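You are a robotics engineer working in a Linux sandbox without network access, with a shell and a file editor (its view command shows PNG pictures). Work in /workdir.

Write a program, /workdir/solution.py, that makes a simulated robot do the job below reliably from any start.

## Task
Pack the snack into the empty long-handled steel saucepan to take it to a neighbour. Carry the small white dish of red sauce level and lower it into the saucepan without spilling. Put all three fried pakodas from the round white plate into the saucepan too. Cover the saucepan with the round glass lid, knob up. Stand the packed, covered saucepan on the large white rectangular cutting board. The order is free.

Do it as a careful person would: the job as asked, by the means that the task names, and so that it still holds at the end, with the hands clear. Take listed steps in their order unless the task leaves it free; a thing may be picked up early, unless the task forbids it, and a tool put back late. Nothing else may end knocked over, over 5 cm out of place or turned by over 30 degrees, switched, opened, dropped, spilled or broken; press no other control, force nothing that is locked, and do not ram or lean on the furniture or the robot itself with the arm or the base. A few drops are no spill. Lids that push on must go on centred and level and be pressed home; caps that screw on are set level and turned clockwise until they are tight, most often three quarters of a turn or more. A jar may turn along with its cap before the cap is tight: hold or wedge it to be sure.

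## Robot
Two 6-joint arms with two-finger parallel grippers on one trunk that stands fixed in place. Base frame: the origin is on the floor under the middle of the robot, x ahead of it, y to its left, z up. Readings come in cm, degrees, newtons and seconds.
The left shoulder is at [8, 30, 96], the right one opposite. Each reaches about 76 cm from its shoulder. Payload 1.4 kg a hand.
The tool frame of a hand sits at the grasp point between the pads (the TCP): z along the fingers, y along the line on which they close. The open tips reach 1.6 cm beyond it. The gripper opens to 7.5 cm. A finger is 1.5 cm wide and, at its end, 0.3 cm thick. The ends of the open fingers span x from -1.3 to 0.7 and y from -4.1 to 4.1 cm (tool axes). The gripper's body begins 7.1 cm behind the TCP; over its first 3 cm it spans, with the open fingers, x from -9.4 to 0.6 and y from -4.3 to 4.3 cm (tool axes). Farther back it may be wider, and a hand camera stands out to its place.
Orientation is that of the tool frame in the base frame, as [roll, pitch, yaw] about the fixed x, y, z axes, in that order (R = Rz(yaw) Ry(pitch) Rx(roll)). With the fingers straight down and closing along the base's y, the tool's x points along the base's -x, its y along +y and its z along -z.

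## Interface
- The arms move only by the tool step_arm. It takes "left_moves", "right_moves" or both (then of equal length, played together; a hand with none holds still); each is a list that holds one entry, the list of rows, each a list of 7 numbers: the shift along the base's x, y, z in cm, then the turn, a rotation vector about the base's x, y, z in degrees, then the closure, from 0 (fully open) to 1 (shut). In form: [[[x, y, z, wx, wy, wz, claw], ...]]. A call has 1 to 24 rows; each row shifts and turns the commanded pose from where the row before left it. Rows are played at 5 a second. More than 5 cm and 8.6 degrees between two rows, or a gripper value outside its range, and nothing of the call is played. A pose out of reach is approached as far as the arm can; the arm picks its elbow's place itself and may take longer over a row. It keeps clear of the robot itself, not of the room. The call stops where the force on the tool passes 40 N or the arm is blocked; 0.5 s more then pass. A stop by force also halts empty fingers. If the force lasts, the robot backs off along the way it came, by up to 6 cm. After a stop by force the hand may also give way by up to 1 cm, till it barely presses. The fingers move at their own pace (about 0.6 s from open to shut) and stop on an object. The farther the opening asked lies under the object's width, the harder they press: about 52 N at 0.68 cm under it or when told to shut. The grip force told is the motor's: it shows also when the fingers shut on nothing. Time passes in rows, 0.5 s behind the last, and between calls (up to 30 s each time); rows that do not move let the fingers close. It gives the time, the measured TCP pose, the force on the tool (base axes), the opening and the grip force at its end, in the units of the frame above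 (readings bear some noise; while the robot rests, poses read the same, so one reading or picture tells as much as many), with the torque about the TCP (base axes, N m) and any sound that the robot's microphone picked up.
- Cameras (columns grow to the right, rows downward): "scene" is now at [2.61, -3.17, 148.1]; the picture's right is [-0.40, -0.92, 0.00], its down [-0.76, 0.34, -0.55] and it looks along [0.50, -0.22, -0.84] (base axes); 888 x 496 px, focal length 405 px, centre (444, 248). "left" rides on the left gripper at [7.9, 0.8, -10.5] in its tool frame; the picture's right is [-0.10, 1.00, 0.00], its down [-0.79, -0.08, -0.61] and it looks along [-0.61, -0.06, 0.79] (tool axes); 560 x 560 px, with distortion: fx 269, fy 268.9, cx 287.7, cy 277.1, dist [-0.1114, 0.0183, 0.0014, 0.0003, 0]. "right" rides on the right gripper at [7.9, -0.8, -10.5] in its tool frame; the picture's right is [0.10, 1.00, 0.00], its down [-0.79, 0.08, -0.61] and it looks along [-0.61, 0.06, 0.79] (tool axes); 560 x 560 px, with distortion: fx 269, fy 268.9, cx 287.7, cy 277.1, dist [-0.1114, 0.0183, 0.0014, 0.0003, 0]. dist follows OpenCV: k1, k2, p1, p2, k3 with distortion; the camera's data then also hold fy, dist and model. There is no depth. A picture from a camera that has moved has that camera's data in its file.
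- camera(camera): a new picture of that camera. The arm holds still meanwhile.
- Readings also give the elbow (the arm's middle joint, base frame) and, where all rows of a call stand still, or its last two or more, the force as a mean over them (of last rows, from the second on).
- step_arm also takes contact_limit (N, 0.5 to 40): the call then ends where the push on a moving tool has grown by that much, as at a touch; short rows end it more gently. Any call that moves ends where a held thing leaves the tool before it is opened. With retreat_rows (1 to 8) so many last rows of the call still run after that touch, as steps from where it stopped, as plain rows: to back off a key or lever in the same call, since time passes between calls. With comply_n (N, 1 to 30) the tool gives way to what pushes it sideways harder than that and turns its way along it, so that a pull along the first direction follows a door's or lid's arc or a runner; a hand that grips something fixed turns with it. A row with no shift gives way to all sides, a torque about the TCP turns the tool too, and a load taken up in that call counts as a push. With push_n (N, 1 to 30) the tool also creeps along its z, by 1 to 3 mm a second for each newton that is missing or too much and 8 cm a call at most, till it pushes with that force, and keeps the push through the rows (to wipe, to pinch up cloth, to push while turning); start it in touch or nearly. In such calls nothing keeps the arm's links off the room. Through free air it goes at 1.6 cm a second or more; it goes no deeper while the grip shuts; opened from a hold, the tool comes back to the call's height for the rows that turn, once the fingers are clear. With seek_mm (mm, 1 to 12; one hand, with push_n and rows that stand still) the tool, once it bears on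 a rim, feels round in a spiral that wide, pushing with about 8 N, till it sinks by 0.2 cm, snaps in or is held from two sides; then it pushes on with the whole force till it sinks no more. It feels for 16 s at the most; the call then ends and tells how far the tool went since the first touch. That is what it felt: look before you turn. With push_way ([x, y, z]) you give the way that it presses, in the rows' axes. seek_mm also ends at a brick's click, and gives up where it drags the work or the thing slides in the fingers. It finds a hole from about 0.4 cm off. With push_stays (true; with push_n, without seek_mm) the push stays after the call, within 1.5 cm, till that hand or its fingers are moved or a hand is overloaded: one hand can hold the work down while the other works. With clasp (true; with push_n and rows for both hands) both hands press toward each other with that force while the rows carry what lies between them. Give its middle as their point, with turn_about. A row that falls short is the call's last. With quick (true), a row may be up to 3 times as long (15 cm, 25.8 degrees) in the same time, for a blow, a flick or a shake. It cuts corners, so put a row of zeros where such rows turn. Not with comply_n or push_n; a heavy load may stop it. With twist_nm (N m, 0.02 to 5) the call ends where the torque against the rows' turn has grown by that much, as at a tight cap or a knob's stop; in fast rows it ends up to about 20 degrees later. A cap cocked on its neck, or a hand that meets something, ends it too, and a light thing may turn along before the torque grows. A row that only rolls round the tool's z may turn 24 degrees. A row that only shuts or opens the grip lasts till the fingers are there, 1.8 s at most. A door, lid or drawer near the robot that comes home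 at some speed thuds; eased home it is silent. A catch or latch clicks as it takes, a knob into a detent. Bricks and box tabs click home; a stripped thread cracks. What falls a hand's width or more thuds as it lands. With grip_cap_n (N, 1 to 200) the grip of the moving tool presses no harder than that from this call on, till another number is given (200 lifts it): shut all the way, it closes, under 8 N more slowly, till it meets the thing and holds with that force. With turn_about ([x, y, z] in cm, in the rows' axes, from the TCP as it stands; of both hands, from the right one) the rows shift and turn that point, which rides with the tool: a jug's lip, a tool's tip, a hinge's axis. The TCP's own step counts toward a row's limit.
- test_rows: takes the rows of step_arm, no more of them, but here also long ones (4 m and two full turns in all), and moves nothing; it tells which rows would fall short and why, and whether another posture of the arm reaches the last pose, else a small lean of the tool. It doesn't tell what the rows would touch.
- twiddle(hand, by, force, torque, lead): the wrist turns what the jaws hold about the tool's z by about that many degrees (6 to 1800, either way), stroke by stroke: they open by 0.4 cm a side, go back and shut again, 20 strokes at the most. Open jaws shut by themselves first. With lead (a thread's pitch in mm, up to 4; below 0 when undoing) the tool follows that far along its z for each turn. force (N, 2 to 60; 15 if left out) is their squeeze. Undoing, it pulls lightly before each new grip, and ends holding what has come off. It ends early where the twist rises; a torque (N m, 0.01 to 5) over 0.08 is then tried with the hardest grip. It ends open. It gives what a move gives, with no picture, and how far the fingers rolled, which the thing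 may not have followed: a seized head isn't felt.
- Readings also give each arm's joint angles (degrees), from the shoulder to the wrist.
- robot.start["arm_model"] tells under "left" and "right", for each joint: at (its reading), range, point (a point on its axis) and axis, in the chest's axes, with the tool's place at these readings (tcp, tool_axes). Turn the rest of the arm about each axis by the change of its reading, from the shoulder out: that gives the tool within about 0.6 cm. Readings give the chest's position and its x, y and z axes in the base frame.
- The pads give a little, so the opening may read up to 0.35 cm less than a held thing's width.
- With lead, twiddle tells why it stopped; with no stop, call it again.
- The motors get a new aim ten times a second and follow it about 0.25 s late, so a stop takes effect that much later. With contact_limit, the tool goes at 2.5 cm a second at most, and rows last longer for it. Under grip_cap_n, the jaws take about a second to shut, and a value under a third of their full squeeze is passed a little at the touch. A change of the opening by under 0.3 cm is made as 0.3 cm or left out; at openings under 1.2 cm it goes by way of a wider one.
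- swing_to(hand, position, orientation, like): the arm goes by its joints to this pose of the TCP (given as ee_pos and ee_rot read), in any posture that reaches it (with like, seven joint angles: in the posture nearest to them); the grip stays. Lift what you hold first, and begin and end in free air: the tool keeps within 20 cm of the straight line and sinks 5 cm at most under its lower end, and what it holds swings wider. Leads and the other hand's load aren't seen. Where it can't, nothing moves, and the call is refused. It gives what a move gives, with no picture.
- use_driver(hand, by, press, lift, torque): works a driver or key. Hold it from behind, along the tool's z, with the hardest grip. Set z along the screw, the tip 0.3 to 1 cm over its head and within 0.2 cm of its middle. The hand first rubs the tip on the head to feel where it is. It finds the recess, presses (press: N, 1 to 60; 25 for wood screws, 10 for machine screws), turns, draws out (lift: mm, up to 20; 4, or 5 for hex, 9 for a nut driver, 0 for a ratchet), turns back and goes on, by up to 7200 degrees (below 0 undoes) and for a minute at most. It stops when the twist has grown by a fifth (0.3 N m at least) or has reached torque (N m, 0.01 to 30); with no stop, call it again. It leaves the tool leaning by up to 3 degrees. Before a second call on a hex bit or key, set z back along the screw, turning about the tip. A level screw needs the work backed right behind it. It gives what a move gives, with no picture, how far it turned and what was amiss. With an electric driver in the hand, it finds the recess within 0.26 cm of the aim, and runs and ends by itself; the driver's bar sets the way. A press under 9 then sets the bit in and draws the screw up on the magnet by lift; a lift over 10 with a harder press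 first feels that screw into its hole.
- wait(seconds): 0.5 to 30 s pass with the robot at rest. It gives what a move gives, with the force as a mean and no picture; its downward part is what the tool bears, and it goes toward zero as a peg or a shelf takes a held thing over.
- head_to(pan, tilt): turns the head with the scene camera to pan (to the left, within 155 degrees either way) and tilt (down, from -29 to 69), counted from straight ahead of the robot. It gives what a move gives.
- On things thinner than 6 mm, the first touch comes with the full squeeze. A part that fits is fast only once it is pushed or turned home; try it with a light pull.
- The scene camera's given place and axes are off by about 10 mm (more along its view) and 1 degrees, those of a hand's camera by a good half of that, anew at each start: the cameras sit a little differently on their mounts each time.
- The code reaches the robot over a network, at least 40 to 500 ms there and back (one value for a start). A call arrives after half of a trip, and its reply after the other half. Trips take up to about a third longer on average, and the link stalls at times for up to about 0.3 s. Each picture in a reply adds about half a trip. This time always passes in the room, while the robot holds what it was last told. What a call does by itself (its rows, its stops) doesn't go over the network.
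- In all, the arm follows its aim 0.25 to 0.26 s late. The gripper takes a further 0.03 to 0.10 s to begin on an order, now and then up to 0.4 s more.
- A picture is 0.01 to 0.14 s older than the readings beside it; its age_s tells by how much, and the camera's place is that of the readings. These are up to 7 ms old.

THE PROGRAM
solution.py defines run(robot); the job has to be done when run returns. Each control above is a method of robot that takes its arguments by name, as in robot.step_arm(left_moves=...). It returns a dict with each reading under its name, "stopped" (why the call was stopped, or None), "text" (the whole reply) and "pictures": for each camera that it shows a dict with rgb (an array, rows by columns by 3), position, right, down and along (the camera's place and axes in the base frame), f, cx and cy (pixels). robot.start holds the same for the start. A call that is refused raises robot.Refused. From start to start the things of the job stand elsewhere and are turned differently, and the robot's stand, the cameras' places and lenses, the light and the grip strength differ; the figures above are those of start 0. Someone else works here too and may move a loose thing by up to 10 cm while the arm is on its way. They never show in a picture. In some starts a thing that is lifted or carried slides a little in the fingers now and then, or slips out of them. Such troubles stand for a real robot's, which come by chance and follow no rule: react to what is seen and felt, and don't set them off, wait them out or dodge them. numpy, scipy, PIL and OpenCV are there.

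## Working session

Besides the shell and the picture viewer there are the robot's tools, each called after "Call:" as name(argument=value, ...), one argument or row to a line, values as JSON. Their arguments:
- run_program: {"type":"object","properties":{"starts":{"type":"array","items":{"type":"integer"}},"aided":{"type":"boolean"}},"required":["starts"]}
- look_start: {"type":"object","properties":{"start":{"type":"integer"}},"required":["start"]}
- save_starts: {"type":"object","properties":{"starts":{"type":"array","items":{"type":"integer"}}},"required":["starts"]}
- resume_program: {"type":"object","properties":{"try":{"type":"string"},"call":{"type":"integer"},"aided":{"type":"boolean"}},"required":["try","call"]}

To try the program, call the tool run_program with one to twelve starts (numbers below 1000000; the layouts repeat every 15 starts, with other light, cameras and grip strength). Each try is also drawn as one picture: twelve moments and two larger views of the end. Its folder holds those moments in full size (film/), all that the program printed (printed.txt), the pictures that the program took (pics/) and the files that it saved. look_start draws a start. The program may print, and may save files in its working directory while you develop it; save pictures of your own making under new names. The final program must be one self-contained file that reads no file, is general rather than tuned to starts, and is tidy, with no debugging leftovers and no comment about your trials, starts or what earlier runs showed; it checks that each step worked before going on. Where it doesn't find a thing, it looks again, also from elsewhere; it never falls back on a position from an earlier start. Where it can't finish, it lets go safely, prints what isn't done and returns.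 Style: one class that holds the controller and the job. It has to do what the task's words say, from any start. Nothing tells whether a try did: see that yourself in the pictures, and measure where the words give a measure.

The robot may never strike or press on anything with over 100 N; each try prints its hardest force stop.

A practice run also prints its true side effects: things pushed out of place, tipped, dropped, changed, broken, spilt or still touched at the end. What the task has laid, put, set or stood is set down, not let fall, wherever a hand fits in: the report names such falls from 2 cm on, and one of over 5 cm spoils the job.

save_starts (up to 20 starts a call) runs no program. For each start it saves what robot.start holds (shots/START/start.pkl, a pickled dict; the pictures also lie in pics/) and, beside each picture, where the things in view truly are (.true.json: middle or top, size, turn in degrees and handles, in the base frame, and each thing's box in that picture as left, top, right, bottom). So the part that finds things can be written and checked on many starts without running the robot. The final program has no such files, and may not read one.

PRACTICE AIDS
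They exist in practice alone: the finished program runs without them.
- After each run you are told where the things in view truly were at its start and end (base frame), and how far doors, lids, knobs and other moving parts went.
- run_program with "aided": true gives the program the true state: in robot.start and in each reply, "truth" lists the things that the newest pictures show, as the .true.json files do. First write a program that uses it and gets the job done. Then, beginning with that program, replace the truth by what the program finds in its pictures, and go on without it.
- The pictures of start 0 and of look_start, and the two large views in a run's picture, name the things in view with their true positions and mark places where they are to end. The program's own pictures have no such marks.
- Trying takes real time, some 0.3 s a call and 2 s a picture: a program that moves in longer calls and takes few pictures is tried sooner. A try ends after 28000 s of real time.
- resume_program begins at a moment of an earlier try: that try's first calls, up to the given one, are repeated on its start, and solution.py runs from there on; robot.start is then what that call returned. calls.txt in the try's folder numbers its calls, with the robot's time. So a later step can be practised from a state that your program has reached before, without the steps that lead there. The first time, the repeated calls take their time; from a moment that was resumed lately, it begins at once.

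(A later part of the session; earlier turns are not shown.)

```bash
cd /workdir; cat runs/011_start0/out.txt | cut -c1-190
```

```text
  pic 0 [3 5.8s] left prepare/calibrate_mount
  pic 1 [4 5.8s] right prepare/calibrate_mount
  pic 2 [6 8.6s] left prepare
  pic 3 [7 8.6s] right prepare
  pic 4 [9 10.8s] left prepare
  pic 5 [10 10.8s] right prepare
  pic 6 [12 13.1s] left prepare
  pic 7 [13 13.1s] right prepare
  pic 8 [16 18.7s] scene survey
      NOT SEEN plate true [51.5 21.3 88. ] yaw -90.0 tilt 0 [87.0, 89.0] (old) err [-51.5 -21.3]
      seen plate true [51.5 21.3 88. ] yaw -90.0 tilt 0 [87.0, 89.0] (old) err [-0.38 -1.23]
      pakodas 3 [48.34 16.09 88.59] err [-0.66 -1.21] [48.34 23.89 88.59] err [-0.66 -1.41] [54.79 19.99 88.59] err [-0.71 -1.31]
      NOT SEEN board true [ 72.  -25.1  87.5] yaw -90.0 tilt 0 [87.0, 88.1] (old) err [-72.   25.1]
      seen board true [ 72.  -25.1  87.5] yaw -90.0 tilt 0 [87.0, 88.1] (old) err [-0.06 -1.21]
      NOT SEEN pan true [45.42 -7.16 91.9 ] yaw 172.0 tilt 0 [87.0, 96.7]  err [-45.42   7.16]
      seen pan true [45.42 -7.16 91.9 ] yaw 172.0 tilt 0 [87.0, 96.7]  err [-0.44 -1.  ]
      NOT SEEN dish true [62.   4.  88.5] yaw -90.0 tilt 0 [87.0, 90.0]  err [-62.  -4.]
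      seen dish true [62.   4.  88.5] yaw -90.0 tilt 0 [87.0, 90.0]  err [-0.08 -1.2 ]
      NOT SEEN lid true [ 45.6 -46.4  89.9] yaw -20.0 tilt 0 [87.0, 92.8]  err [-45.6  46.4]
      seen lid true [ 45.6 -46.4  89.9] yaw -20.0 tilt 0 [87.0, 92.8]  err [-0.24 -1.02]
  pic 9 [18 26.0s] left calibrate/look_at
      seen plate true [51.5 21.3 88. ] yaw -90.0 tilt 0 [87.0, 89.0]  err [-0.13 -0.52]
      seen dish true [62.   4.  88.5] yaw -90.0 tilt 0 [87.0, 90.0]  err [-0.14 -0.32]
  pic 10 [20 31.0s] left calibrate/look_at
      seen plate true [51.5 21.3 88. ] yaw -90.0 tilt 0 [87.0, 89.0]  err [-0.04 -0.35]
      seen dish true [62.   4.  88.5] yaw -90.0 tilt 0 [87.0, 90.0]  err [ 0.05 -0.34]
  pic 11 [22 35.0s] left calibrate/look_at
      seen pan true [45.42 -7.16 91.9 ] yaw 172.0 tilt 0 [87.0, 96.7]  err [-1.1  -0.45]
      seen dish true [62.   4.  88.5] yaw -90.0 tilt 0 [87.0, 90.0]  err [-0.83 -0.6 ]
  pic 12 [25 43.8s] right calibrate/look_at
      seen lid true [ 45.6 -46.4  89.9] yaw -20.0 tilt 0 [87.0, 92.8]  err [0.15 0.03]
  pic 13 [27 48.7s] right calibrate/look_at
      seen lid true [ 45.6 -46.4  89.9] yaw -20.0 tilt 0 [87.0, 92.8]  err [-0.02 -0.17]
  pic 14 [29 53.3s] right calibrate/look_at
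      seen pan true [45.42 -7.16 91.9 ] yaw 172.0 tilt 0 [87.0, 96.7]  err [-0.72  0.33]
  pic 15 [32 59.4s] scene calibrate/survey
      seen plate true [51.5 21.3 88. ] yaw -90.0 tilt 0 [87.0, 89.0] (old) err [-0.75  0.02]
      pakodas 3 [47.97 17.19 88.97] err [-1.03 -0.11] [47.97 25.14 88.97] err [-1.03 -0.16] [54.42 21.24 88.97] err [-1.08 -0.06]
      seen board true [ 72.  -25.1  87.5] yaw -90.0 tilt 0 [87.0, 88.1] (old) err [-0.36  0.21]
      seen pan true [45.42 -7.16 91.9 ] yaw 172.0 tilt 0 [87.0, 96.7]  err [-0.84  0.13]
      seen dish true [62.   4.  88.5] yaw -90.0 tilt 0 [87.0, 90.0]  err [-0.64  0.09]
      seen lid true [ 45.6 -46.4  89.9] yaw -20.0 tilt 0 [87.0, 92.8]  err [-0.35  0.08]
== take pan right
  pic 16 [34 65.4s] right pack_pakodas/bring_pan_near/take/look_at
      seen pan true [45.42 -7.16 91.9 ] yaw 172.0 tilt 0 [87.0, 96.7]  err [-0.83  0.31]
[37 71.2s] move short 0.10 rot 0.4 right [ 48.93 -14.3   99.85] gap 3.96 grip 0.1 F [4.3, 0.8, 1.0]
  pic 17 [38 71.2s] right pack_pakodas/bring_pan_near/take/check_place
      seen pan true [45.42 -7.16 91.9 ] yaw 172.0 tilt 0 [87.0, 96.7]  err [0.62 1.51]
  pic 18 [40 74.2s] right pack_pakodas/bring_pan_near/take/look_at
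      seen pan true [45.42 -7.16 91.9 ] yaw 172.0 tilt 0 [87.0, 96.7]  err [-0.81  0.24]
      seen dish true [62.   4.  88.5] yaw -90.0 tilt 0 [87.0, 90.0]  err [-0.45  0.43]
[42 78.6s] move short 0.42 rot 0.4 right [ 48.69 -14.37  99.43] gap 3.96 grip 0.1 F [4.1, 2.2, 0.5]
  pic 19 [43 78.6s] right pack_pakodas/bring_pan_near/take/check_place
      seen pan true [45.42 -7.16 91.9 ] yaw 172.0 tilt 0 [87.0, 96.7]  err [-1.03 -0.15]
[45 83.6s] move short 0.15 rot 0.6 right [ 48.79 -14.58  95.17] gap 3.96 grip 0.1 F [-1.9, 0.2, 1.5]
[46 85.2s] gap (0, 60) right [ 48.9  -14.66  95.15] gap 0.67 grip 52.1 F [-2.55, -0.22, 0.95]
[50 92.3s] move short 0.23 rot 0.3 right [ 48.89 -14.41  97.28] gap 0.67 grip 52.3 F [2.8, 0.4, -7.3]
       pan true [45.52 -7.36 94.7 ] yaw 172.0 tilt 4 [88.6, 100.8]  
== set_down pan ()
[52 97.1s] move short 0.37 rot 1.1 right [51.97 -4.49 97.55] gap 0.67 grip 51.8 F [3.1, 0.6, -3.7]
       pan true [45.52 -0.99 94.8 ] yaw -155.0 tilt 4 [88.7, 100.9]  
[56 102.3s] move short 0.39 rot 0.8 right [51.89 -4.66 95.44] gap 0.67 grip 52.1 F [-6.2, -1.6, -4.4]
       pan true [45.48 -1.12 92.6 ] yaw -156.0 tilt 3 [86.7, 98.4]  
[58 105.1s] gap (3.27,) right [51.23 -4.4  95.19] gap 3.29 grip 0.2 F [1.03, 0.12, -0.24]
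  pic 20 [62 116.5s] left pack_pakodas/look_into_pan
      seen pan true [45.28 -1.02 91.9 ] yaw -156.0 tilt 0 [87.0, 96.7]  err [-0.8  -0.09]
      pakodas 0
== take pakoda left
  pic 21 [64 123.6s] left pack_pakodas/take/look_at
      pakodas 1 [47.97 25.59 88.97] err [-1.03  0.29]
      seen plate true [51.5 21.3 88. ] yaw -90.0 tilt 0 [87.0, 89.0]  err [-0.96  0.25]
[66 127.1s] move short 0.22 rot 0.3 left [47.8  25.76 93.22] gap 5.35 grip 0.1 F [4.5, -1.0, 0.5]
  pic 22 [67 127.1s] left pack_pakodas/take/check_place
      pakodas 1 [47.97 25.44 88.97] err [-1.03  0.14]
[69 131.3s] move short 0.24 rot 0.6 left [47.81 25.7  90.17] gap 5.35 grip 0.0 F [-1.4, 0.5, 0.6]
[70 133.9s] gap (0, 4) left [47.8  25.65 90.18] gap 3.34 grip 4.4 F [-0.74, 0.22, 0.56]
[71 135.8s] move short 0.70 rot 0.7 left [47.5  25.7  91.84] gap 3.34 grip 3.9 F [-4.2, -0.8, -2.1]
       pakoda true [48.8 25.4 90.5] yaw -90.0 tilt 1 [89.2, 91.8]  err [-1.3  0.3]
== set_down pakoda ('pan',)
[76 146.8s] move short 0.13 rot 0.2 left [ 43.12   0.33 100.52] gap 3.34 grip 4.4 F [4.5, -2.1, 1.2]
       pakoda true [44.2  0.  99. ] yaw -64.0 tilt 24 [96.9, 101.2]  err [-1.08  0.33]
  pic 23 [77 146.8s] left pack_pakodas/set_down/check_place
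      seen pan true [45.28 -1.02 91.9 ] yaw -156.0 tilt 0 [87.0, 96.7]  err [-1.03 -0.08]
[79 153.2s] move short 0.08 rot 0.1 left [39.91 -2.31 92.5 ] gap 3.34 grip 4.2 F [4.9, -2.1, -0.5]
       pakoda true [41.1 -2.7 91. ] yaw -64.0 tilt 24 [88.9, 93.2]  err [-1.19  0.39]
[81 156.4s] move short 0.26 rot 0.7 left [39.96 -2.28 90.48] gap 3.34 grip 4.0 F [0.8, -0.2, 0.3]
       pakoda true [41.1 -2.7 89.1] yaw -64.0 tilt 24 [86.9, 91.2]  err [-1.14  0.42]
[82 157.9s] gap (4.14,) left [39.98 -2.28 90.49] gap 4.13 grip 0.1 F [1.78, -0.81, 0.85]
  pic 24 [85 163.6s] left pack_pakodas/look_into_pan
      seen pan true [45.28 -1.02 91.9 ] yaw -156.0 tilt 0 [87.0, 96.7]  err [-0.97 -0.03]
      pakodas 1 [40.15 -3.39 88.66] err [-0.85 -0.29]
== take pakoda left
  pic 25 [87 169.4s] left pack_pakodas/take/look_at
      pakodas 1 [47.97 17.64 88.97] err [-1.03  0.34]
      seen plate true [51.5 21.3 88. ] yaw -90.0 tilt 0 [87.0, 89.0]  err [-1.05  0.34]
[89 172.4s] move short 0.30 rot 0.2 left [48.02 17.57 93.21] gap 5.42 grip 0.0 F [-2.6, 0.4, -0.2]
  pic 26 [90 172.4s] left pack_pakodas/take/check_place
      pakodas 1 [47.97 17.34 88.97] err [-1.03  0.04]
[91 175.1s] move short 0.06 rot 0.1 left [47.94 17.33 90.01] gap 5.42 grip 0.0 F [1.9, 0.6, 1.3]
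[92 178.3s] gap (0, 4) left [47.87 17.31 89.73] gap 3.12 grip 7.7 F [2.05, 0.13, 0.64]
[93 180.2s] move short 0.78 rot 1.0 left [47.55 17.38 91.33] gap 3.12 grip 7.3 F [-0.5, 0.8, -2.4]
       pakoda true [48.7 17.3 90.3] yaw -93.0 tilt 0 [89.1, 91.5]  err [-1.15  0.08]
== set_down pakoda ('pan',)
   STOP 94 stopped in row 10 (left hand): the held thing left the tool; the commanded pose is now the measured one
Setback: the pakoda slipped out of the fingers
[95 186.7s] gap (2.99,) left [ 41.42   8.92 101.21] gap 2.98 grip 0.1 F [-2.49, 1.27, -1.86]
  pic 27 [98 192.0s] scene recover/survey
      seen plate true [51.5 21.3 88. ] yaw -90.0 tilt 0 [87.0, 89.0] (old) err [-1.    0.13]
      pakodas 1 [51.47 22.85 88.97] err [-1.33  0.05]
      seen board true [ 72.  -25.1  87.5] yaw -90.0 tilt 0 [87.0, 88.1] (old) err [-0.57  0.33]
      seen pan true [45.28 -1.02 91.9 ] yaw -156.0 tilt 0 [87.0, 96.7]  err [-1.08  0.19]
      seen dish true [62.   4.  88.5] yaw -90.0 tilt 0 [87.0, 90.0]  err [-0.95  0.18]
      seen lid true [ 45.6 -46.4  89.9] yaw -20.0 tilt 0 [87.0, 92.8]  err [-0.51  0.15]
  pic 28 [100 197.7s] left pack_pakodas/look_into_pan
      NOT SEEN pan true [45.28 -1.02 91.9 ] yaw -156.0 tilt 0 [87.0, 96.7]  err [-1.08  0.19]
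Setback: the saucepan isn't where it was
  pic 29 [103 204.2s] scene recover/survey
      seen plate true [51.5 21.3 88. ] yaw -90.0 tilt 0 [87.0, 89.0] (old) err [-1.02  0.1 ]
      pakodas 1 [51.46 22.83 88.99] err [-1.34  0.03]
      seen board true [ 72.  -25.1  87.5] yaw -90.0 tilt 0 [87.0, 88.1] (old) err [-0.57  0.32]
      seen pan true [45.28 -1.02 91.9 ] yaw -156.0 tilt 0 [87.0, 96.7]  err [-1.09  0.2 ]
      seen dish true [62.   4.  88.5] yaw -90.0 tilt 0 [87.0, 90.0]  err [-0.98  0.16]
      seen lid true [ 45.6 -46.4  89.9] yaw -20.0 tilt 0 [87.0, 92.8]  err [-0.51  0.15]
  pic 30 [105 209.7s] left pack_pakodas/look_into_pan
      seen pan true [45.28 -1.02 91.9 ] yaw -156.0 tilt 0 [87.0, 96.7]  err [-0.95  0.03]
      pakodas 1 [40.16 -3.32 88.58] err [-0.84 -0.22]
== take pakoda left
  pic 31 [107 215.0s] left pack_pakodas/take/look_at
      pakodas 1 [51.61 23.28 88.99] err [-1.19  0.48]
      seen plate true [51.5 21.3 88. ] yaw -90.0 tilt 0 [87.0, 89.0]  err [-1.17  0.34]
[111 220.5s] move short 0.11 rot 0.4 left [51.65 23.3  93.52] gap 5.38 grip 0.1 F [6.1, 0.1, 0.2]
  pic 32 [112 220.5s] left pack_pakodas/take/check_place
      pakodas 1 [51.61 22.98 88.99] err [-1.19  0.18]
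[116 226.5s] move short 0.09 rot 0.4 left [51.58 22.95 90.06] gap 5.38 grip 0.1 F [-2.0, -0.1, 0.3]
[117 229.2s] gap (0, 4) left [51.59 22.86 90.07] gap 3.07 grip 4.3 F [-0.31, 0.42, 0.55]
[118 231.0s] move short 0.33 rot 0.2 left [51.39 22.92 92.08] gap 3.07 grip 5.0 F [-6.1, 1.3, -1.6]
       pakoda true [52.7 22.8 90.9] yaw -92.0 tilt 1 [89.6, 92.2]  err [-1.31  0.12]
== set_down pakoda ('pan',)
   STOP 119 stopped in row 7 (left hand): the held thing left the tool; the commanded pose is now the measured one
Setback: the pakoda slipped out of the fingers
[120 237.1s] gap (1.5,) left [44.72 13.96 98.27] gap 1.49 grip 0.0 F [0.08, 0.09, -0.12]
  pic 33 [123 242.0s] scene recover/survey
      seen plate true [51.5 21.3 88. ] yaw -90.0 tilt 0 [87.0, 89.0] (old) err [-1.1   0.14]
      pakodas 1 [48.08 18.67 88.99] err [-1.42  0.07]
      seen board true [ 72.  -25.1  87.5] yaw -90.0 tilt 0 [87.0, 88.1] (old) err [-0.58  0.39]
      seen pan true [45.28 -1.02 91.9 ] yaw -156.0 tilt 0 [87.0, 96.7]  err [-1.13  0.22]
      seen dish true [62.   4.  88.5] yaw -90.0 tilt 0 [87.0, 90.0]  err [-1.04  0.21]
      seen lid true [ 45.6 -46.4  89.9] yaw -20.0 tilt 0 [87.0, 92.8]  err [-0.48  0.17]
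  pic 34 [125 247.3s] left pack_pakodas/look_into_pan
      NOT SEEN pan true [45.28 -1.02 91.9 ] yaw -156.0 tilt 0 [87.0, 96.7]  err [-1.13  0.22]
Setback: the saucepan isn't where it was
  pic 35 [128 253.8s] scene recover/survey
      seen plate true [51.5 21.3 88. ] yaw -90.0 tilt 0 [87.0, 89.0] (old) err [-1.1   0.14]
      pakodas 1 [48.08 18.66 88.99] err [-1.42  0.06]
      seen board true [ 72.  -25.1  87.5] yaw -90.0 tilt 0 [87.0, 88.1] (old) err [-0.58  0.39]
      seen pan true [45.28 -1.02 91.9 ] yaw -156.0 tilt 0 [87.0, 96.7]  err [-1.13  0.22]
      seen dish true [62.   4.  88.5] yaw -90.0 tilt 0 [87.0, 90.0]  err [-1.04  0.21]
      seen lid true [ 45.6 -46.4  89.9] yaw -20.0 tilt 0 [87.0, 92.8]  err [-0.48  0.17]
  pic 36 [130 259.1s] left pack_pakodas/look_into_pan
      NOT SEEN pan true [45.28 -1.02 91.9 ] yaw -156.0 tilt 0 [87.0, 96.7]  err [-1.14  0.22]
Setback: the saucepan isn't where it was
  pic 37 [133 265.5s] scene recover/survey
      seen plate true [51.5 21.3 88. ] yaw -90.0 tilt 0 [87.0, 89.0] (old) err [-1.09  0.14]
      pakodas 1 [48.08 18.66 88.99] err [-1.42  0.06]
      seen board true [ 72.  -25.1  87.5] yaw -90.0 tilt 0 [87.0, 88.1] (old) err [-0.58  0.39]
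      seen pan true [45.28 -1.02 91.9 ] yaw -156.0 tilt 0 [87.0, 96.7]  err [-1.14  0.22]
      seen dish true [62.   4.  88.5] yaw -90.0 tilt 0 [87.0, 90.0]  err [-1.05  0.21]
      seen lid true [ 45.6 -46.4  89.9] yaw -20.0 tilt 0 [87.0, 92.8]  err [-0.48  0.17]
  pic 38 [135 270.8s] left pack_pakodas/look_into_pan
      NOT SEEN pan true [45.28 -1.02 91.9 ] yaw -156.0 tilt 0 [87.0, 96.7]  err [-1.14  0.22]
Setback: the saucepan isn't where it was
END 276.0 calls 136 pics 39 cpu 38.207897862
```

```bash
cd /workdir; for s in 0 4 9; do stat -c '%y %n' runs/011_start$s/out.txt runs/011_start$s/calls.txt; ls -l --time-style=full-iso runs/011_start$s/pics | sed -n '2p;$p' | cut -c20-; done; cat runs/011_start4/out.txt | cut -c1-170 | sed -n '38,400p' | grep -v "seen plate\|seen board" | sed 's/ *true / T/; s/ yaw / y/; s/ grip / g/' | cut -c1-140 | head -230
```

```text
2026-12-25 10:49:02.637130151 +0000 runs/011_start0/out.txt
1970-01-01 00:00:00.000000000 +0000 runs/011_start0/calls.txt
agent    274 1970-01-01 00:00:00.000000000 +0000 000_left.json
agent 521046 1970-01-01 00:00:00.000000000 +0000 163_left.png
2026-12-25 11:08:51.761118591 +0000 runs/011_start4/out.txt
1970-01-01 00:00:00.000000000 +0000 runs/011_start4/calls.txt
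agent    273 1970-01-01 00:00:00.000000000 +0000 000_left.json
agent 608702 1970-01-01 00:00:00.000000000 +0000 307_scene.png
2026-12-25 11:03:19.553121820 +0000 runs/011_start9/out.txt
1970-01-01 00:00:00.000000000 +0000 runs/011_start9/calls.txt
agent    273 1970-01-01 00:00:00.000000000 +0000 000_left.json
agent 441310 1970-01-01 00:00:00.000000000 +0000 223_left.png
      pakodas 3 [44.01 12.36 88.65] err [0.01 0.06] [44.01 20.16 88.65] err [ 0.01 -0.14] [50.46 16.26 88.65] err [-0.04 -0.04]
      seen pan T[ 42.  -10.   91.9] y0.0 tilt 0 [87.0, 96.7]  err [0.21 0.16]
      seen dish T[57.  -1.  88.5] y-90.0 tilt 0 [87.0, 90.0]  err [0.25 0.06]
      seen lid T[ 39.6 -44.8  89.9] y26.0 tilt 0 [87.0, 92.8]  err [0.43 0.13]
== take pan right
  pic 16 [34 63.7s] right pack_pakodas/bring_pan_near/take/look_at
      seen pan T[ 42.  -10.   91.9] y0.0 tilt 0 [87.0, 96.7]  err [0.17 0.23]
[36 68.4s] move short 0.36 rot 0.3 right [ 46.38 -17.08  99.14] gap 3.97 g0.1 F [0.5, 1.4, 1.7]
  pic 17 [37 68.4s] right pack_pakodas/bring_pan_near/take/check_place
      seen pan T[ 42.  -10.   91.9] y0.0 tilt 0 [87.0, 96.7]  err [0.22 0.09]
[38 71.8s] move short 0.13 rot 0.2 right [ 46.34 -17.3   94.91] gap 3.97 g0.1 F [0.1, 1.0, 1.8]
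[39 73.2s] gap (0, 60) right [ 46.36 -17.27  94.86] gap 0.64 g52.7 F [0.74, 0.42, 2.93]
[43 80.2s] move short 0.12 rot 0.7 right [ 46.4  -17.28  97.06] gap 0.64 g53.4 F [-0.2, 0.4, -7.7]
       pan T[ 41.9  -10.34  93.8 ] y1.0 tilt 2 [88.1, 99.5]  
== set_down pan ()
[47 88.2s] move short 0.29 rot 0.4 right [ 35.75 -13.51  96.91] gap 0.58 g52.7 F [0.1, 2.4, -5.6]
       pan T[38.86 -5.92 93.3 ] y-56.0 tilt 2 [87.7, 98.9]  
[51 93.2s] move short 0.38 rot 1.1 right [ 35.86 -13.49  95.25] gap 0.58 g52.7 F [-1.8, -1.3, -1.0]
       pan T[39.18 -5.84 91.9 ] y-57.0 tilt 3 [86.2, 97.6]  
[53 95.8s] gap (3.18,) right [ 37.22 -12.37  96.05] gap 3.19 g0.0 F [-2.08, -1.59, -0.14]
  pic 18 [57 106.8s] left pack_pakodas/look_into_pan
      seen pan T[39.56 -5.52 91.9 ] y-56.0 tilt 0 [87.0, 96.7]  err [ 0.13 -0.07]
      pakodas 0
== take pakoda left
  pic 19 [59 112.7s] left pack_pakodas/take/look_at
      pakodas 1 [44.01 20.46 88.65] err [0.01 0.16]
[61 115.9s] move short 0.37 rot 0.7 left [43.94 20.77 92.79] gap 5.39 g0.1 F [4.6, -0.9, 1.1]
  pic 20 [62 115.9s] left pack_pakodas/take/check_place
      pakodas 1 [43.86 20.46 88.65] err [-0.14  0.16]
[63 118.5s] move short 0.23 rot 0.3 left [43.52 20.71 89.78] gap 5.39 g0.0 F [4.0, -0.5, 1.2]
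[64 120.9s] gap (0, 4) left [43.48 20.61 89.62] gap 3.36 g3.2 F [2.69, -1.02, 0.3]
   STOP 65 stopped in row 6 (left hand): the held thing left the tool; the commanded pose is now the measured one
[65 122.9s] move short 0.41 rot 0.7 left [43.46 20.7  91.56] gap 2.03 g0.0 F [-0.8, -0.4, -2.7]
       pakoda T[43.7 20.1 88.9] y-77.0 tilt 0 [87.6, 90.1]  err [-0.24  0.6 ]
== set_down pakoda ('pan',)
Setback: the pakoda slipped out of the fingers
[67 131.2s] gap (1.5,) left [ 38.6   -3.83 100.64] gap 1.51 g0.1 F [1.7, -0.77, 0.83]
  pic 21 [70 137.2s] scene recover/survey
      pakodas 3 [43.98 12.33 88.62] err [-0.02  0.03] [43.83 19.68 88.62] err [ 0.03 -0.22] [50.43 16.23 88.62] err [-0.07 -0.07]
      seen pan T[39.56 -5.52 91.9 ] y-56.0 tilt 0 [87.0, 96.7]  err [0.12 0.08]
      seen dish T[57.  -1.  88.5] y-90.0 tilt 0 [87.0, 90.0]  err [0.18 0.02]
      seen lid T[ 39.6 -44.8  89.9] y26.0 tilt 0 [87.0, 92.8]  err [0.34 0.07]
  pic 22 [72 142.9s] left pack_pakodas/look_into_pan
      seen pan T[39.56 -5.52 91.9 ] y-56.0 tilt 0 [87.0, 96.7]  err [ 0.11 -0.  ]
      pakodas 0
== take pakoda left
  pic 23 [74 151.1s] left pack_pakodas/take/look_at
      pakodas 1 [43.83 20.13 88.62] err [0.03 0.23]
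[76 154.5s] move short 0.24 rot 0.5 left [43.82 20.24 92.9 ] gap 5.39 g0.1 F [4.0, -2.6, 1.3]
  pic 24 [77 154.5s] left pack_pakodas/take/check_place
      pakodas 1 [43.68 20.13 88.62] err [-0.12  0.23]
[79 158.6s] move short 0.11 rot 0.5 left [43.58 20.24 89.56] gap 5.39 g0.0 F [1.0, -1.3, 1.0]
[80 161.2s] gap (0, 4) left [43.52 20.2  89.53] gap 3.07 g2.7 F [-0.79, -0.21, 0.5]
[81 163.0s] move short 0.65 rot 0.8 left [43.37 20.18 91.23] gap 3.07 g2.8 F [-1.0, 0.5, -0.9]
       pakoda T[43.5 19.9 90.6] y-78.0 tilt 1 [89.3, 91.9]  err [-0.13  0.28]
== set_down pakoda ('pan',)
[83 170.6s] move short 0.32 rot 0.6 left [ 38.24  -4.4  100.51] gap 3.07 g2.6 F [1.1, -1.6, 0.6]
       pakoda T[38.3 -4.9 99.6] y-72.0 tilt 24 [97.5, 101.6]  err [-0.06  0.5 ]
  pic 25 [84 170.6s] left pack_pakodas/set_down/check_place
      seen pan T[39.56 -5.52 91.9 ] y-56.0 tilt 0 [87.0, 96.7]  err [0.43 0.14]
[86 177.4s] move short 0.23 rot 0.3 left [40.83 -1.02 92.16] gap 3.07 g3.3 F [1.4, -1.3, -0.8]
       pakoda T[40.9 -1.2 91.4] y-72.0 tilt 24 [89.4, 93.4]  err [-0.07  0.18]
[88 180.7s] move short 0.24 rot 0.7 left [40.79 -1.04 90.32] gap 3.07 g3.2 F [1.3, -1.6, 1.0]
       pakoda T[40.9 -1.3 89.6] y-72.0 tilt 24 [87.6, 91.7]  err [-0.11  0.26]
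[89 182.1s] gap (3.87,) left [40.76 -1.04 90.23] gap 3.86 g0.1 F [1.01, -1.7, 1.07]
  pic 26 [92 187.3s] left pack_pakodas/look_into_pan
      seen pan T[39.56 -5.52 91.9 ] y-56.0 tilt 0 [87.0, 96.7]  err [ 0.4  -0.02]
      pakodas 1 [41.86 -1.79 88.5 ] err [ 0.66 -0.39]
== take pakoda left
  pic 27 [94 195.0s] left pack_pakodas/take/look_at
      pakodas 1 [44.28 12.33 88.62] err [0.28 0.03]
[96 201.9s] move short 0.30 rot 0.3 left [44.29 12.57 92.79] gap 5.37 g0.1 F [4.3, -1.6, 0.7]
  pic 28 [97 201.9s] left pack_pakodas/take/check_place
      pakodas 1 [44.13 12.33 88.62] err [0.13 0.03]
[100 207.0s] move short 0.08 rot 0.2 left [43.99 12.56 89.56] gap 5.37 g0.0 F [-3.2, 1.7, 0.2]
[101 209.9s] gap (0, 4) left [43.98 12.64 89.5 ] gap 2.73 g3.4 F [-1.5, 0.61, 0.62]
[102 211.7s] move short 0.74 rot 1.1 left [43.88 12.68 91.08] gap 2.73 g2.9 F [-2.5, 0.8, -1.4]
       pakoda T[43.6 12.5 90.7] y-89.0 tilt 28 [88.7, 92.8]  err [0.28 0.18]
== set_down pakoda ('pan',)
[104 218.9s] move short 0.14 rot 0.2 left [ 38.76  -4.36 100.48] gap 2.73 g3.1 F [-4.2, 4.2, -2.6]
       pakoda T[38.3 -4.6 99.8] y-142.0 tilt 43 [97.3, 102.3]  err [0.46 0.24]
  pic 29 [105 218.9s] left pack_pakodas/set_down/check_place
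      seen pan T[39.56 -5.52 91.9 ] y-56.0 tilt 0 [87.0, 96.7]  err [0.44 0.18]
[106 224.8s] move short 0.24 rot 1.0 left [44.92 -4.49 91.69] gap 2.73 g3.0 F [-4.7, 4.7, -0.3]
       pakoda T[44.5 -4.5 91. ] y-142.0 tilt 43 [88.5, 93.5]  err [0.42 0.01]
[109 228.7s] move short 0.26 rot 0.9 left [45.19 -4.77 89.7 ] gap 2.73 g3.1 F [4.3, -3.9, 3.9]
       pakoda T[44.9 -4.8 89.1] y-142.0 tilt 42 [86.6, 91.6]  err [0.29 0.03]
[110 230.2s] gap (3.5300000000000002,) left [45.33 -4.92 89.8 ] gap 3.51 g0.0 F [1.74, -1.95, 2.09]
  pic 30 [113 236.2s] left pack_pakodas/look_into_pan
      seen pan T[39.56 -5.52 91.9 ] y-56.0 tilt 0 [87.0, 96.7]  err [0.37 0.09]
      pakodas 2 [45.32 -3.76 88.38] err [ 0.42 -0.06] [41.42 -1.21 88.38] err [ 0.52 -0.11]
== take pakoda left
  pic 31 [115 240.5s] left pack_pakodas/take/look_at
      pakodas 1 [50.88 16.68 88.62] err [0.38 0.38]
      seen dish T[57.  -1.  88.5] y-90.0 tilt 0 [87.0, 90.0]  err [0.29 0.08]
[117 244.1s] move short 0.07 rot 0.3 left [50.88 16.71 93.11] gap 5.42 g0.1 F [-4.4, 1.8, -1.4]
  pic 32 [118 244.1s] left pack_pakodas/take/check_place
      pakodas 1 [50.73 16.68 88.62] err [0.23 0.38]
[120 247.9s] move short 0.23 rot 0.3 left [50.86 16.72 89.5 ] gap 5.42 g0.0 F [3.7, -1.3, 3.1]
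[121 250.8s] gap (0, 4) left [50.75 16.77 89.46] gap 3.13 g5.5 F [0.6, -0.36, 1.46]
[123 254.0s] move short 0.17 rot 0.4 left [50.69 16.7  91.59] gap 3.13 g5.5 F [1.3, -0.7, -0.9]
       pakoda T[50.4 16.4 91. ] y-90.0 tilt 0 [89.7, 92.2]  err [0.29 0.3 ]
== set_down pakoda ('pan',)
[125 261.2s] move short 0.31 rot 0.2 left [ 38.92  -4.01 100.01] gap 3.13 g5.3 F [0.7, 1.3, 0.7]
       pakoda T[38.5 -4.4 99.6] y-123.0 tilt 25 [97.5, 101.7]  err [0.42 0.39]
  pic 33 [126 261.2s] left pack_pakodas/set_down/check_place
      seen pan T[39.56 -5.52 91.9 ] y-56.0 tilt 0 [87.0, 96.7]  err [ 0.08 -0.21]
[129 269.1s] move short 0.22 rot 0.3 left [43.9  -7.19 92.08] gap 3.13 g5.7 F [4.9, -4.3, 1.1]
       pakoda T[43.3 -7.7 91.5] y-123.0 tilt 25 [89.4, 93.6]  err [0.6  0.51]
[130 271.0s] move short 0.28 rot 0.1 left [43.58 -7.03 90.08] gap 3.13 g5.8 F [1.6, -1.9, 0.9]
       pakoda T[43.1 -7.4 89.5] y-123.0 tilt 25 [87.4, 91.6]  err [0.48 0.37]
[131 272.5s] gap (3.9299999999999997,) left [43.78 -7.25 90.25] gap 3.92 g0.1 F [1.58, -1.31, 1.27]
  pic 34 [134 278.0s] left pack_pakodas/look_into_pan
      seen pan T[39.56 -5.52 91.9 ] y-56.0 tilt 0 [87.0, 96.7]  err [0.34 0.01]
      pakodas 3 [45.29 -3.84 88.37] err [ 0.39 -0.14] [41.39 -1.44 88.38] err [ 0.49 -0.34] [43.64 -8.19 88.36] err [ 0.34 -0.09]
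== take dish left
  pic 35 [136 283.7s] left pack_dish/take/look_at
      seen dish T[57.  -1.  88.5] y-90.0 tilt 0 [87.0, 90.0]  err [ 0.34 -0.14]
[138 287.0s] move short 0.44 rot 0.3 left [57.48  3.22 92.81] gap 2.23 g0.1 F [9.6, -3.5, 1.8]
  pic 36 [139 287.0s] left pack_dish/take/check_place
      seen dish T[57.  -1.  88.5] y-90.0 tilt 0 [87.0, 90.0]  err [ 0.16 -0.36]
[140 289.2s] move short 0.18 rot 0.6 left [57.34  3.02 90.66] gap 2.23 g0.1 F [4.9, -1.0, 1.0]
[141 290.6s] gap (0, 60) left [57.41  2.89 90.68] gap 0.32 g52.9 F [5.47, -2.18, 1.87]
[143 294.1s] move short 0.62 rot 0.8 left [57.22  2.99 92.38] gap 0.29 g53.2 F [2.2, -1.2, -1.1]
       dish T[56.7 -0.6 89.9] y-92.0 tilt 4 [88.1, 91.7]  
== set_down dish ('plate',)
[145 300.8s] move short 0.12 rot 0.6 left [47.1  20.35 93.26] gap 0.29 g52.9 F [3.7, -0.5, -0.7]
       dish T[46.5 16.4 91.2] y-92.0 tilt 3 [89.3, 93.0]  
  pic 37 [146 300.8s] left pack_dish/set_down/check_place
[148 304.6s] move short 0.26 rot 0.5 left [47.19 20.43 91.34] gap 0.29 g52.8 F [-3.0, 0.6, 1.7]
       dish T[46.6 16.6 89.3] y-92.0 tilt 4 [87.4, 91.1]  
[150 307.7s] gap (1.59,) left [47.65 20.19 91.27] gap 1.59 g0.1 F [-0.01, -0.04, -0.31]
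== take dish left
  pic 38 [153 312.2s] left pack_dish/take/look_at
      seen dish T[47.2 16.3 89.1] y-93.0 tilt 0 [87.6, 90.6]  err [ 0.32 -0.33]
[155 316.2s] move short 0.36 rot 0.6 left [48.39 19.99 93.67] gap 2.2 g0.2 F [2.1, -0.7, -1.0]
  pic 39 [156 316.2s] left pack_dish/take/check_place
      seen dish T[47.2 16.3 89.1] y-93.0 tilt 0 [87.6, 90.6]  err [ 0.39 -0.15]
[159 320.8s] move short 0.10 rot 0.2 left [48.3  20.36 90.94] gap 2.2 g0.0 F [-2.8, -0.6, 0.1]
[160 322.3s] gap (0, 60) left [48.49 20.14 91.29] gap 0.23 g52.7 F [-3.13, -0.07, 1.26]
[162 325.8s] move short 0.42 rot 0.9 left [48.32 20.58 93.26] gap 0.23 g53.0 F [-0.4, 0.0, -2.3]
       dish T[47.1 16.9 91. ] y-96.0 tilt 5 [89.0, 92.9]  
== set_down dish ('pan',)
[165 335.3s] move short 0.26 rot 0.5 left [ 41.53  -1.15 101.56] gap 0.2 g53.5 F [-6.6, 5.8, -5.3]
       dish T[39.  -4.2 98.7] y-119.0 tilt 7 [96.5, 100.8]  
  pic 40 [166 335.3s] left pack_dish/set_down/check_place
      seen pan T[39.56 -5.52 91.9 ] y-56.0 tilt 0 [87.0, 96.7]  err [ 0.22 -0.31]
[168 342.1s] move short 0.18 rot 0.2 left [41.06 -5.32 93.24] gap 0.2 g52.7 F [0.1, 0.7, 0.8]
       dish T[38.5 -8.3 90.3] y-119.0 tilt 7 [88.1, 92.4]  
[172 348.3s] move short 0.64 rot 1.2 left [41.17 -5.57 91.64] gap 0.2 g52.6 F [-3.8, 4.2, 5.1]
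       dish T[38.6 -8.7 89.1] y-120.0 tilt 3 [87.3, 91.0]  
[174 351.1s] gap (1.53,) left [41.2  -5.04 89.93] gap 1.57 g2.6 F [-0.72, 1.3, 4.34]
  pic 41 [177 358.4s] left pack_dish/look_into_pan
      seen pan T[39.56 -5.52 91.9 ] y-56.0 tilt 0 [87.0, 96.7]  err [ 0.33 -0.25]
      pakodas 3 [45.44 -4.14 88.31] err [ 0.54 -0.44] [41.54 -1.44 88.3 ] err [ 0.64 -0.34] [45.74 -8.49 88.33] err [ 1.14 -0.29]
      seen dish T[39. -8. 89.] y-111.0 tilt 0 [87.5, 90.5]  err [ 0.47 -0.14]
== take pan right
  pic 42 [180 370.1s] right stand_on_board/take/look_at
      seen pan T[39.56 -5.52 91.9 ] y-56.0 tilt 0 [87.0, 96.7]  err [ 0.3  -0.27]
      seen dish T[39. -8. 89.] y-111.0 tilt 0 [87.5, 90.5]  err [0.59 0.3 ]
[182 375.8s] move short 0.23 rot 0.2 right [34.83  0.84 99.36] gap 3.97 g0.1 F [1.5, -0.3, 2.1]
  pic 43 [183 375.8s] right stand_on_board/take/check_place
      seen pan T[39.56 -5.52 91.9 ] y-56.0 tilt 0 [87.0, 96.7]  err [ 0.42 -0.33]
[185 380.5s] move short 0.10 rot 0.2 right [35.16  1.1  94.87] gap 3.97 g0.1 F [-0.6, 0.8, 0.7]
[186 381.9s] gap (0, 60) right [35.17  1.17 94.81] gap 0.75 g52.8 F [-1.39, -2.05, 1.31]
[190 389.1s] move short 0.45 rot 0.6 right [35.24  1.11 96.67] gap 0.75 g52.9 F [0.0, 0.7, -8.8]
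       pan T[39.56 -5.32 94.5 ] y-56.0 tilt 3 [88.5, 100.5]  
== set_down pan ('board',)
[194 401.0s] move short 0.39 rot 1.0 right [ 62.24 -29.87  97.74] gap 0.75 g53.1 F [-5.9, -0.1, -9.1]
       pan T[ 64.6  -37.55  94.9 ] y-71.0 tilt 2 [89.4, 100.3]  
  pic 44 [195 401.0s] right stand_on_board/set_down/check_place
      NOT SEEN board T[ 67.  -30.1  87.5] y-90.0 tilt 0 [87.0, 88.1]  err [ 0.08 -0.17]
  pic 45 [196 401.0s] scene stand_on_board/set_down/check_place
[200 407.3s] move short 0.42 rot 1.1 right [ 62.6  -29.95  96.2 ] gap 0.75 g53.1 F [2.0, -1.0, -3.7]
       pan T[ 64.94 -37.81  93.7 ] y-72.0 tilt 3 [88.0, 99.5]  
[202 410.0s] gap (3.35,) right [ 64.84 -30.67  98.58] gap 3.36 g0.3 F [2.08, -0.09, -2.1]
  pic 46 [205 414.5s] right stand_on_board/look_at
      seen pan T[ 65.57 -37.96  93.  ] y-73.0 tilt 0 [88.1, 97.8]  err [ 0.02 -0.19]
== take lid right
  pic 47 [207 418.1s] right cover/take/look_at
      seen lid T[ 39.6 -44.8  89.9] y26.0 tilt 0 [87.0, 92.8]  err [ 0.04 -0.28]
[209 421.4s] move short 0.24 rot 0.3 right [ 39.6  -44.85  95.12] gap 6.96 g0.0 F [-0.7, 0.1, 0.3]
  pic 48 [210 421.4s] right cover/take/check_place
      NOT SEEN lid T[ 39.6 -44.8  89.9] y26.0 tilt 0 [87.0, 92.8]  err [ 0.12 -0.14]
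  pic 49 [211 421.4s] scene cover/take/check_place
      seen lid T[ 39.6 -44.8  89.9] y26.0 tilt 0 [87.0, 92.8]  err [ 0.14 -0.11]
[212 424.6s] move short 0.22 rot 0.2 right [ 39.86 -44.96  92.11] gap 6.96 g0.0 F [-0.3, 1.0, 2.2]
[213 426.3s] gap (0, 60) right [ 39.78 -44.99  91.82] gap 3.94 g53.1 F [-0.61, -0.07, 1.15]
[215 429.9s] move short 0.39 rot 1.2 right [ 39.77 -44.73  93.77] gap 3.94 g53.0 F [0.6, -1.4, -5.6]
       lid T[ 39.7 -44.5  91.8] y27.0 tilt 1 [88.7, 94.9]  
== set_down lid ('pan',)
[218 437.6s] move short 0.29 rot 0.5 right [ 65.67 -38.19 104.02] gap 3.94 g52.8 F [-8.0, -0.4, -5.3]
       lid T[ 65.5 -37.8 101.6] y51.0 tilt 1 [98.5, 104.7]  
  pic 50 [219 437.6s] right cover/set_down/check_place
      NOT SEEN pan T[ 65.57 -37.96  93.  ] y-73.0 tilt 0 [88.1, 97.8]  err [-0.05 -0.09]
  pic 51 [220 437.6s] scene cover/set_down/check_place
      seen pan T[ 65.57 -37.96  93.  ] y-73.0 tilt 0 [88.1, 97.8]  err [-11.1    2.21]
[222 443.2s] move short 0.28 rot 0.5 right [ 54.73 -35.64 103.87] gap 3.94 g52.9 F [-1.9, 0.0, -1.8]
       lid T[ 54.7 -35.2 101.5] y27.0 tilt 1 [98.5, 104.6]  
  pic 52 [223 443.2s] right cover/set_down/check_place
      NOT SEEN pan T[ 65.57 -37.96  93.  ] y-73.0 tilt 0 [88.1, 97.8]  err [-11.1    2.21]
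  pic 53 [224 443.2s] scene cover/set_down/check_place
      NOT SEEN pan T[ 65.57 -37.96  93.  ] y-73.0 tilt 0 [88.1, 97.8]  err [-11.1    2.21]
   STOP 225 stopped in row 5 (right hand): the force on the tool changed by as much as was asked; the commanded pose now lies on the row's l
[228 450.2s] move short 0.91 rot 1.9 right [ 54.74 -35.8  102.39] gap 3.94 g52.6 F [1.2, 2.0, 5.3]
       lid T[ 54.8 -35.4 100.2] y27.0 tilt 3 [96.7, 103.7]  
[230 453.1s] gap (6.74,) right [ 54.38 -36.19 101.88] gap 6.73 g1.1 F [-1.97, 0.03, 4.91]
  pic 54 [233 458.6s] right cover/look_at
      NOT SEEN lid T[ 49.5 -34.3  94.1] y38.0 tilt 37 [84.1, 104.2]  err [ 4.97 -1.45]
      NOT SEEN pan T[ 65.87 -38.06  93.  ] y-73.0 tilt 0 [88.1, 97.8]  err [-11.4    2.31]
      NOT SEEN board T[ 67.  -30.1  87.5] y-90.0 tilt 0 [87.0, 88.1]  err [ 0.14 -0.24]
  pic 55 [235 461.2s] right cover/look_at
      NOT SEEN lid T[ 49.5 -34.3  94.1] y38.0 tilt 37 [84.1, 104.2]  err [ 4.97 -1.45]
      NOT SEEN pan T[ 65.87 -38.06  93.  ] y-73.0 tilt 0 [88.1, 97.8]  err [-11.4    2.31]
      NOT SEEN board T[ 67.  -30.1  87.5] y-90.0 tilt 0 [87.0, 88.1]  err [ 0.14 -0.24]
  pic 56 [237 464.6s] right cover/look_at
      NOT SEEN lid T[ 49.5 -34.3  94.1] y38.0 tilt 37 [84.1, 104.2]  err [ 4.97 -1.45]
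      NOT SEEN pan T[ 65.87 -38.06  93.  ] y-73.0 tilt 0 [88.1, 97.8]  err [-11.4    2.31]
Setback: the lid isn't where it was
  pic 57 [240 469.6s] scene recover/survey
      pakodas 0
      NOT SEEN dish T[ 64.6 -40.2  90.1] y-129.0 tilt 0 [88.6, 91.6]  err [-0.27  0.61]
      NOT SEEN dish T[ 64.6 -40.2  90.1] y-129.0 tilt 0 [88.6, 91.6]  err [-0.27  0.61]
      NOT SEEN lid T[ 49.5 -34.3  94.1] y38.0 tilt 37 [84.1, 104.2]  err [ 4.97 -1.45]
      seen lid T[ 49.5 -34.3  94.1] y38.0 tilt 37 [84.1, 104.2]  err [ 25.22 -24.23]
  pic 58 [242 472.1s] scene recover/survey
      NOT SEEN dish T[ 64.6 -40.2  90.1] y-129.0 tilt 0 [88.6, 91.6]  err [-0.27  0.61]
      NOT SEEN dish T[ 64.6 -40.2  90.1] y-129.0 tilt 0 [88.6, 91.6]  err [-0.27  0.61]
  pic 59 [244 474.1s] scene recover/survey
      NOT SEEN dish T[ 64.6 -40.2  90.1] y-129.0 tilt 0 [88.6, 91.6]  err [-0.27  0.61]
```

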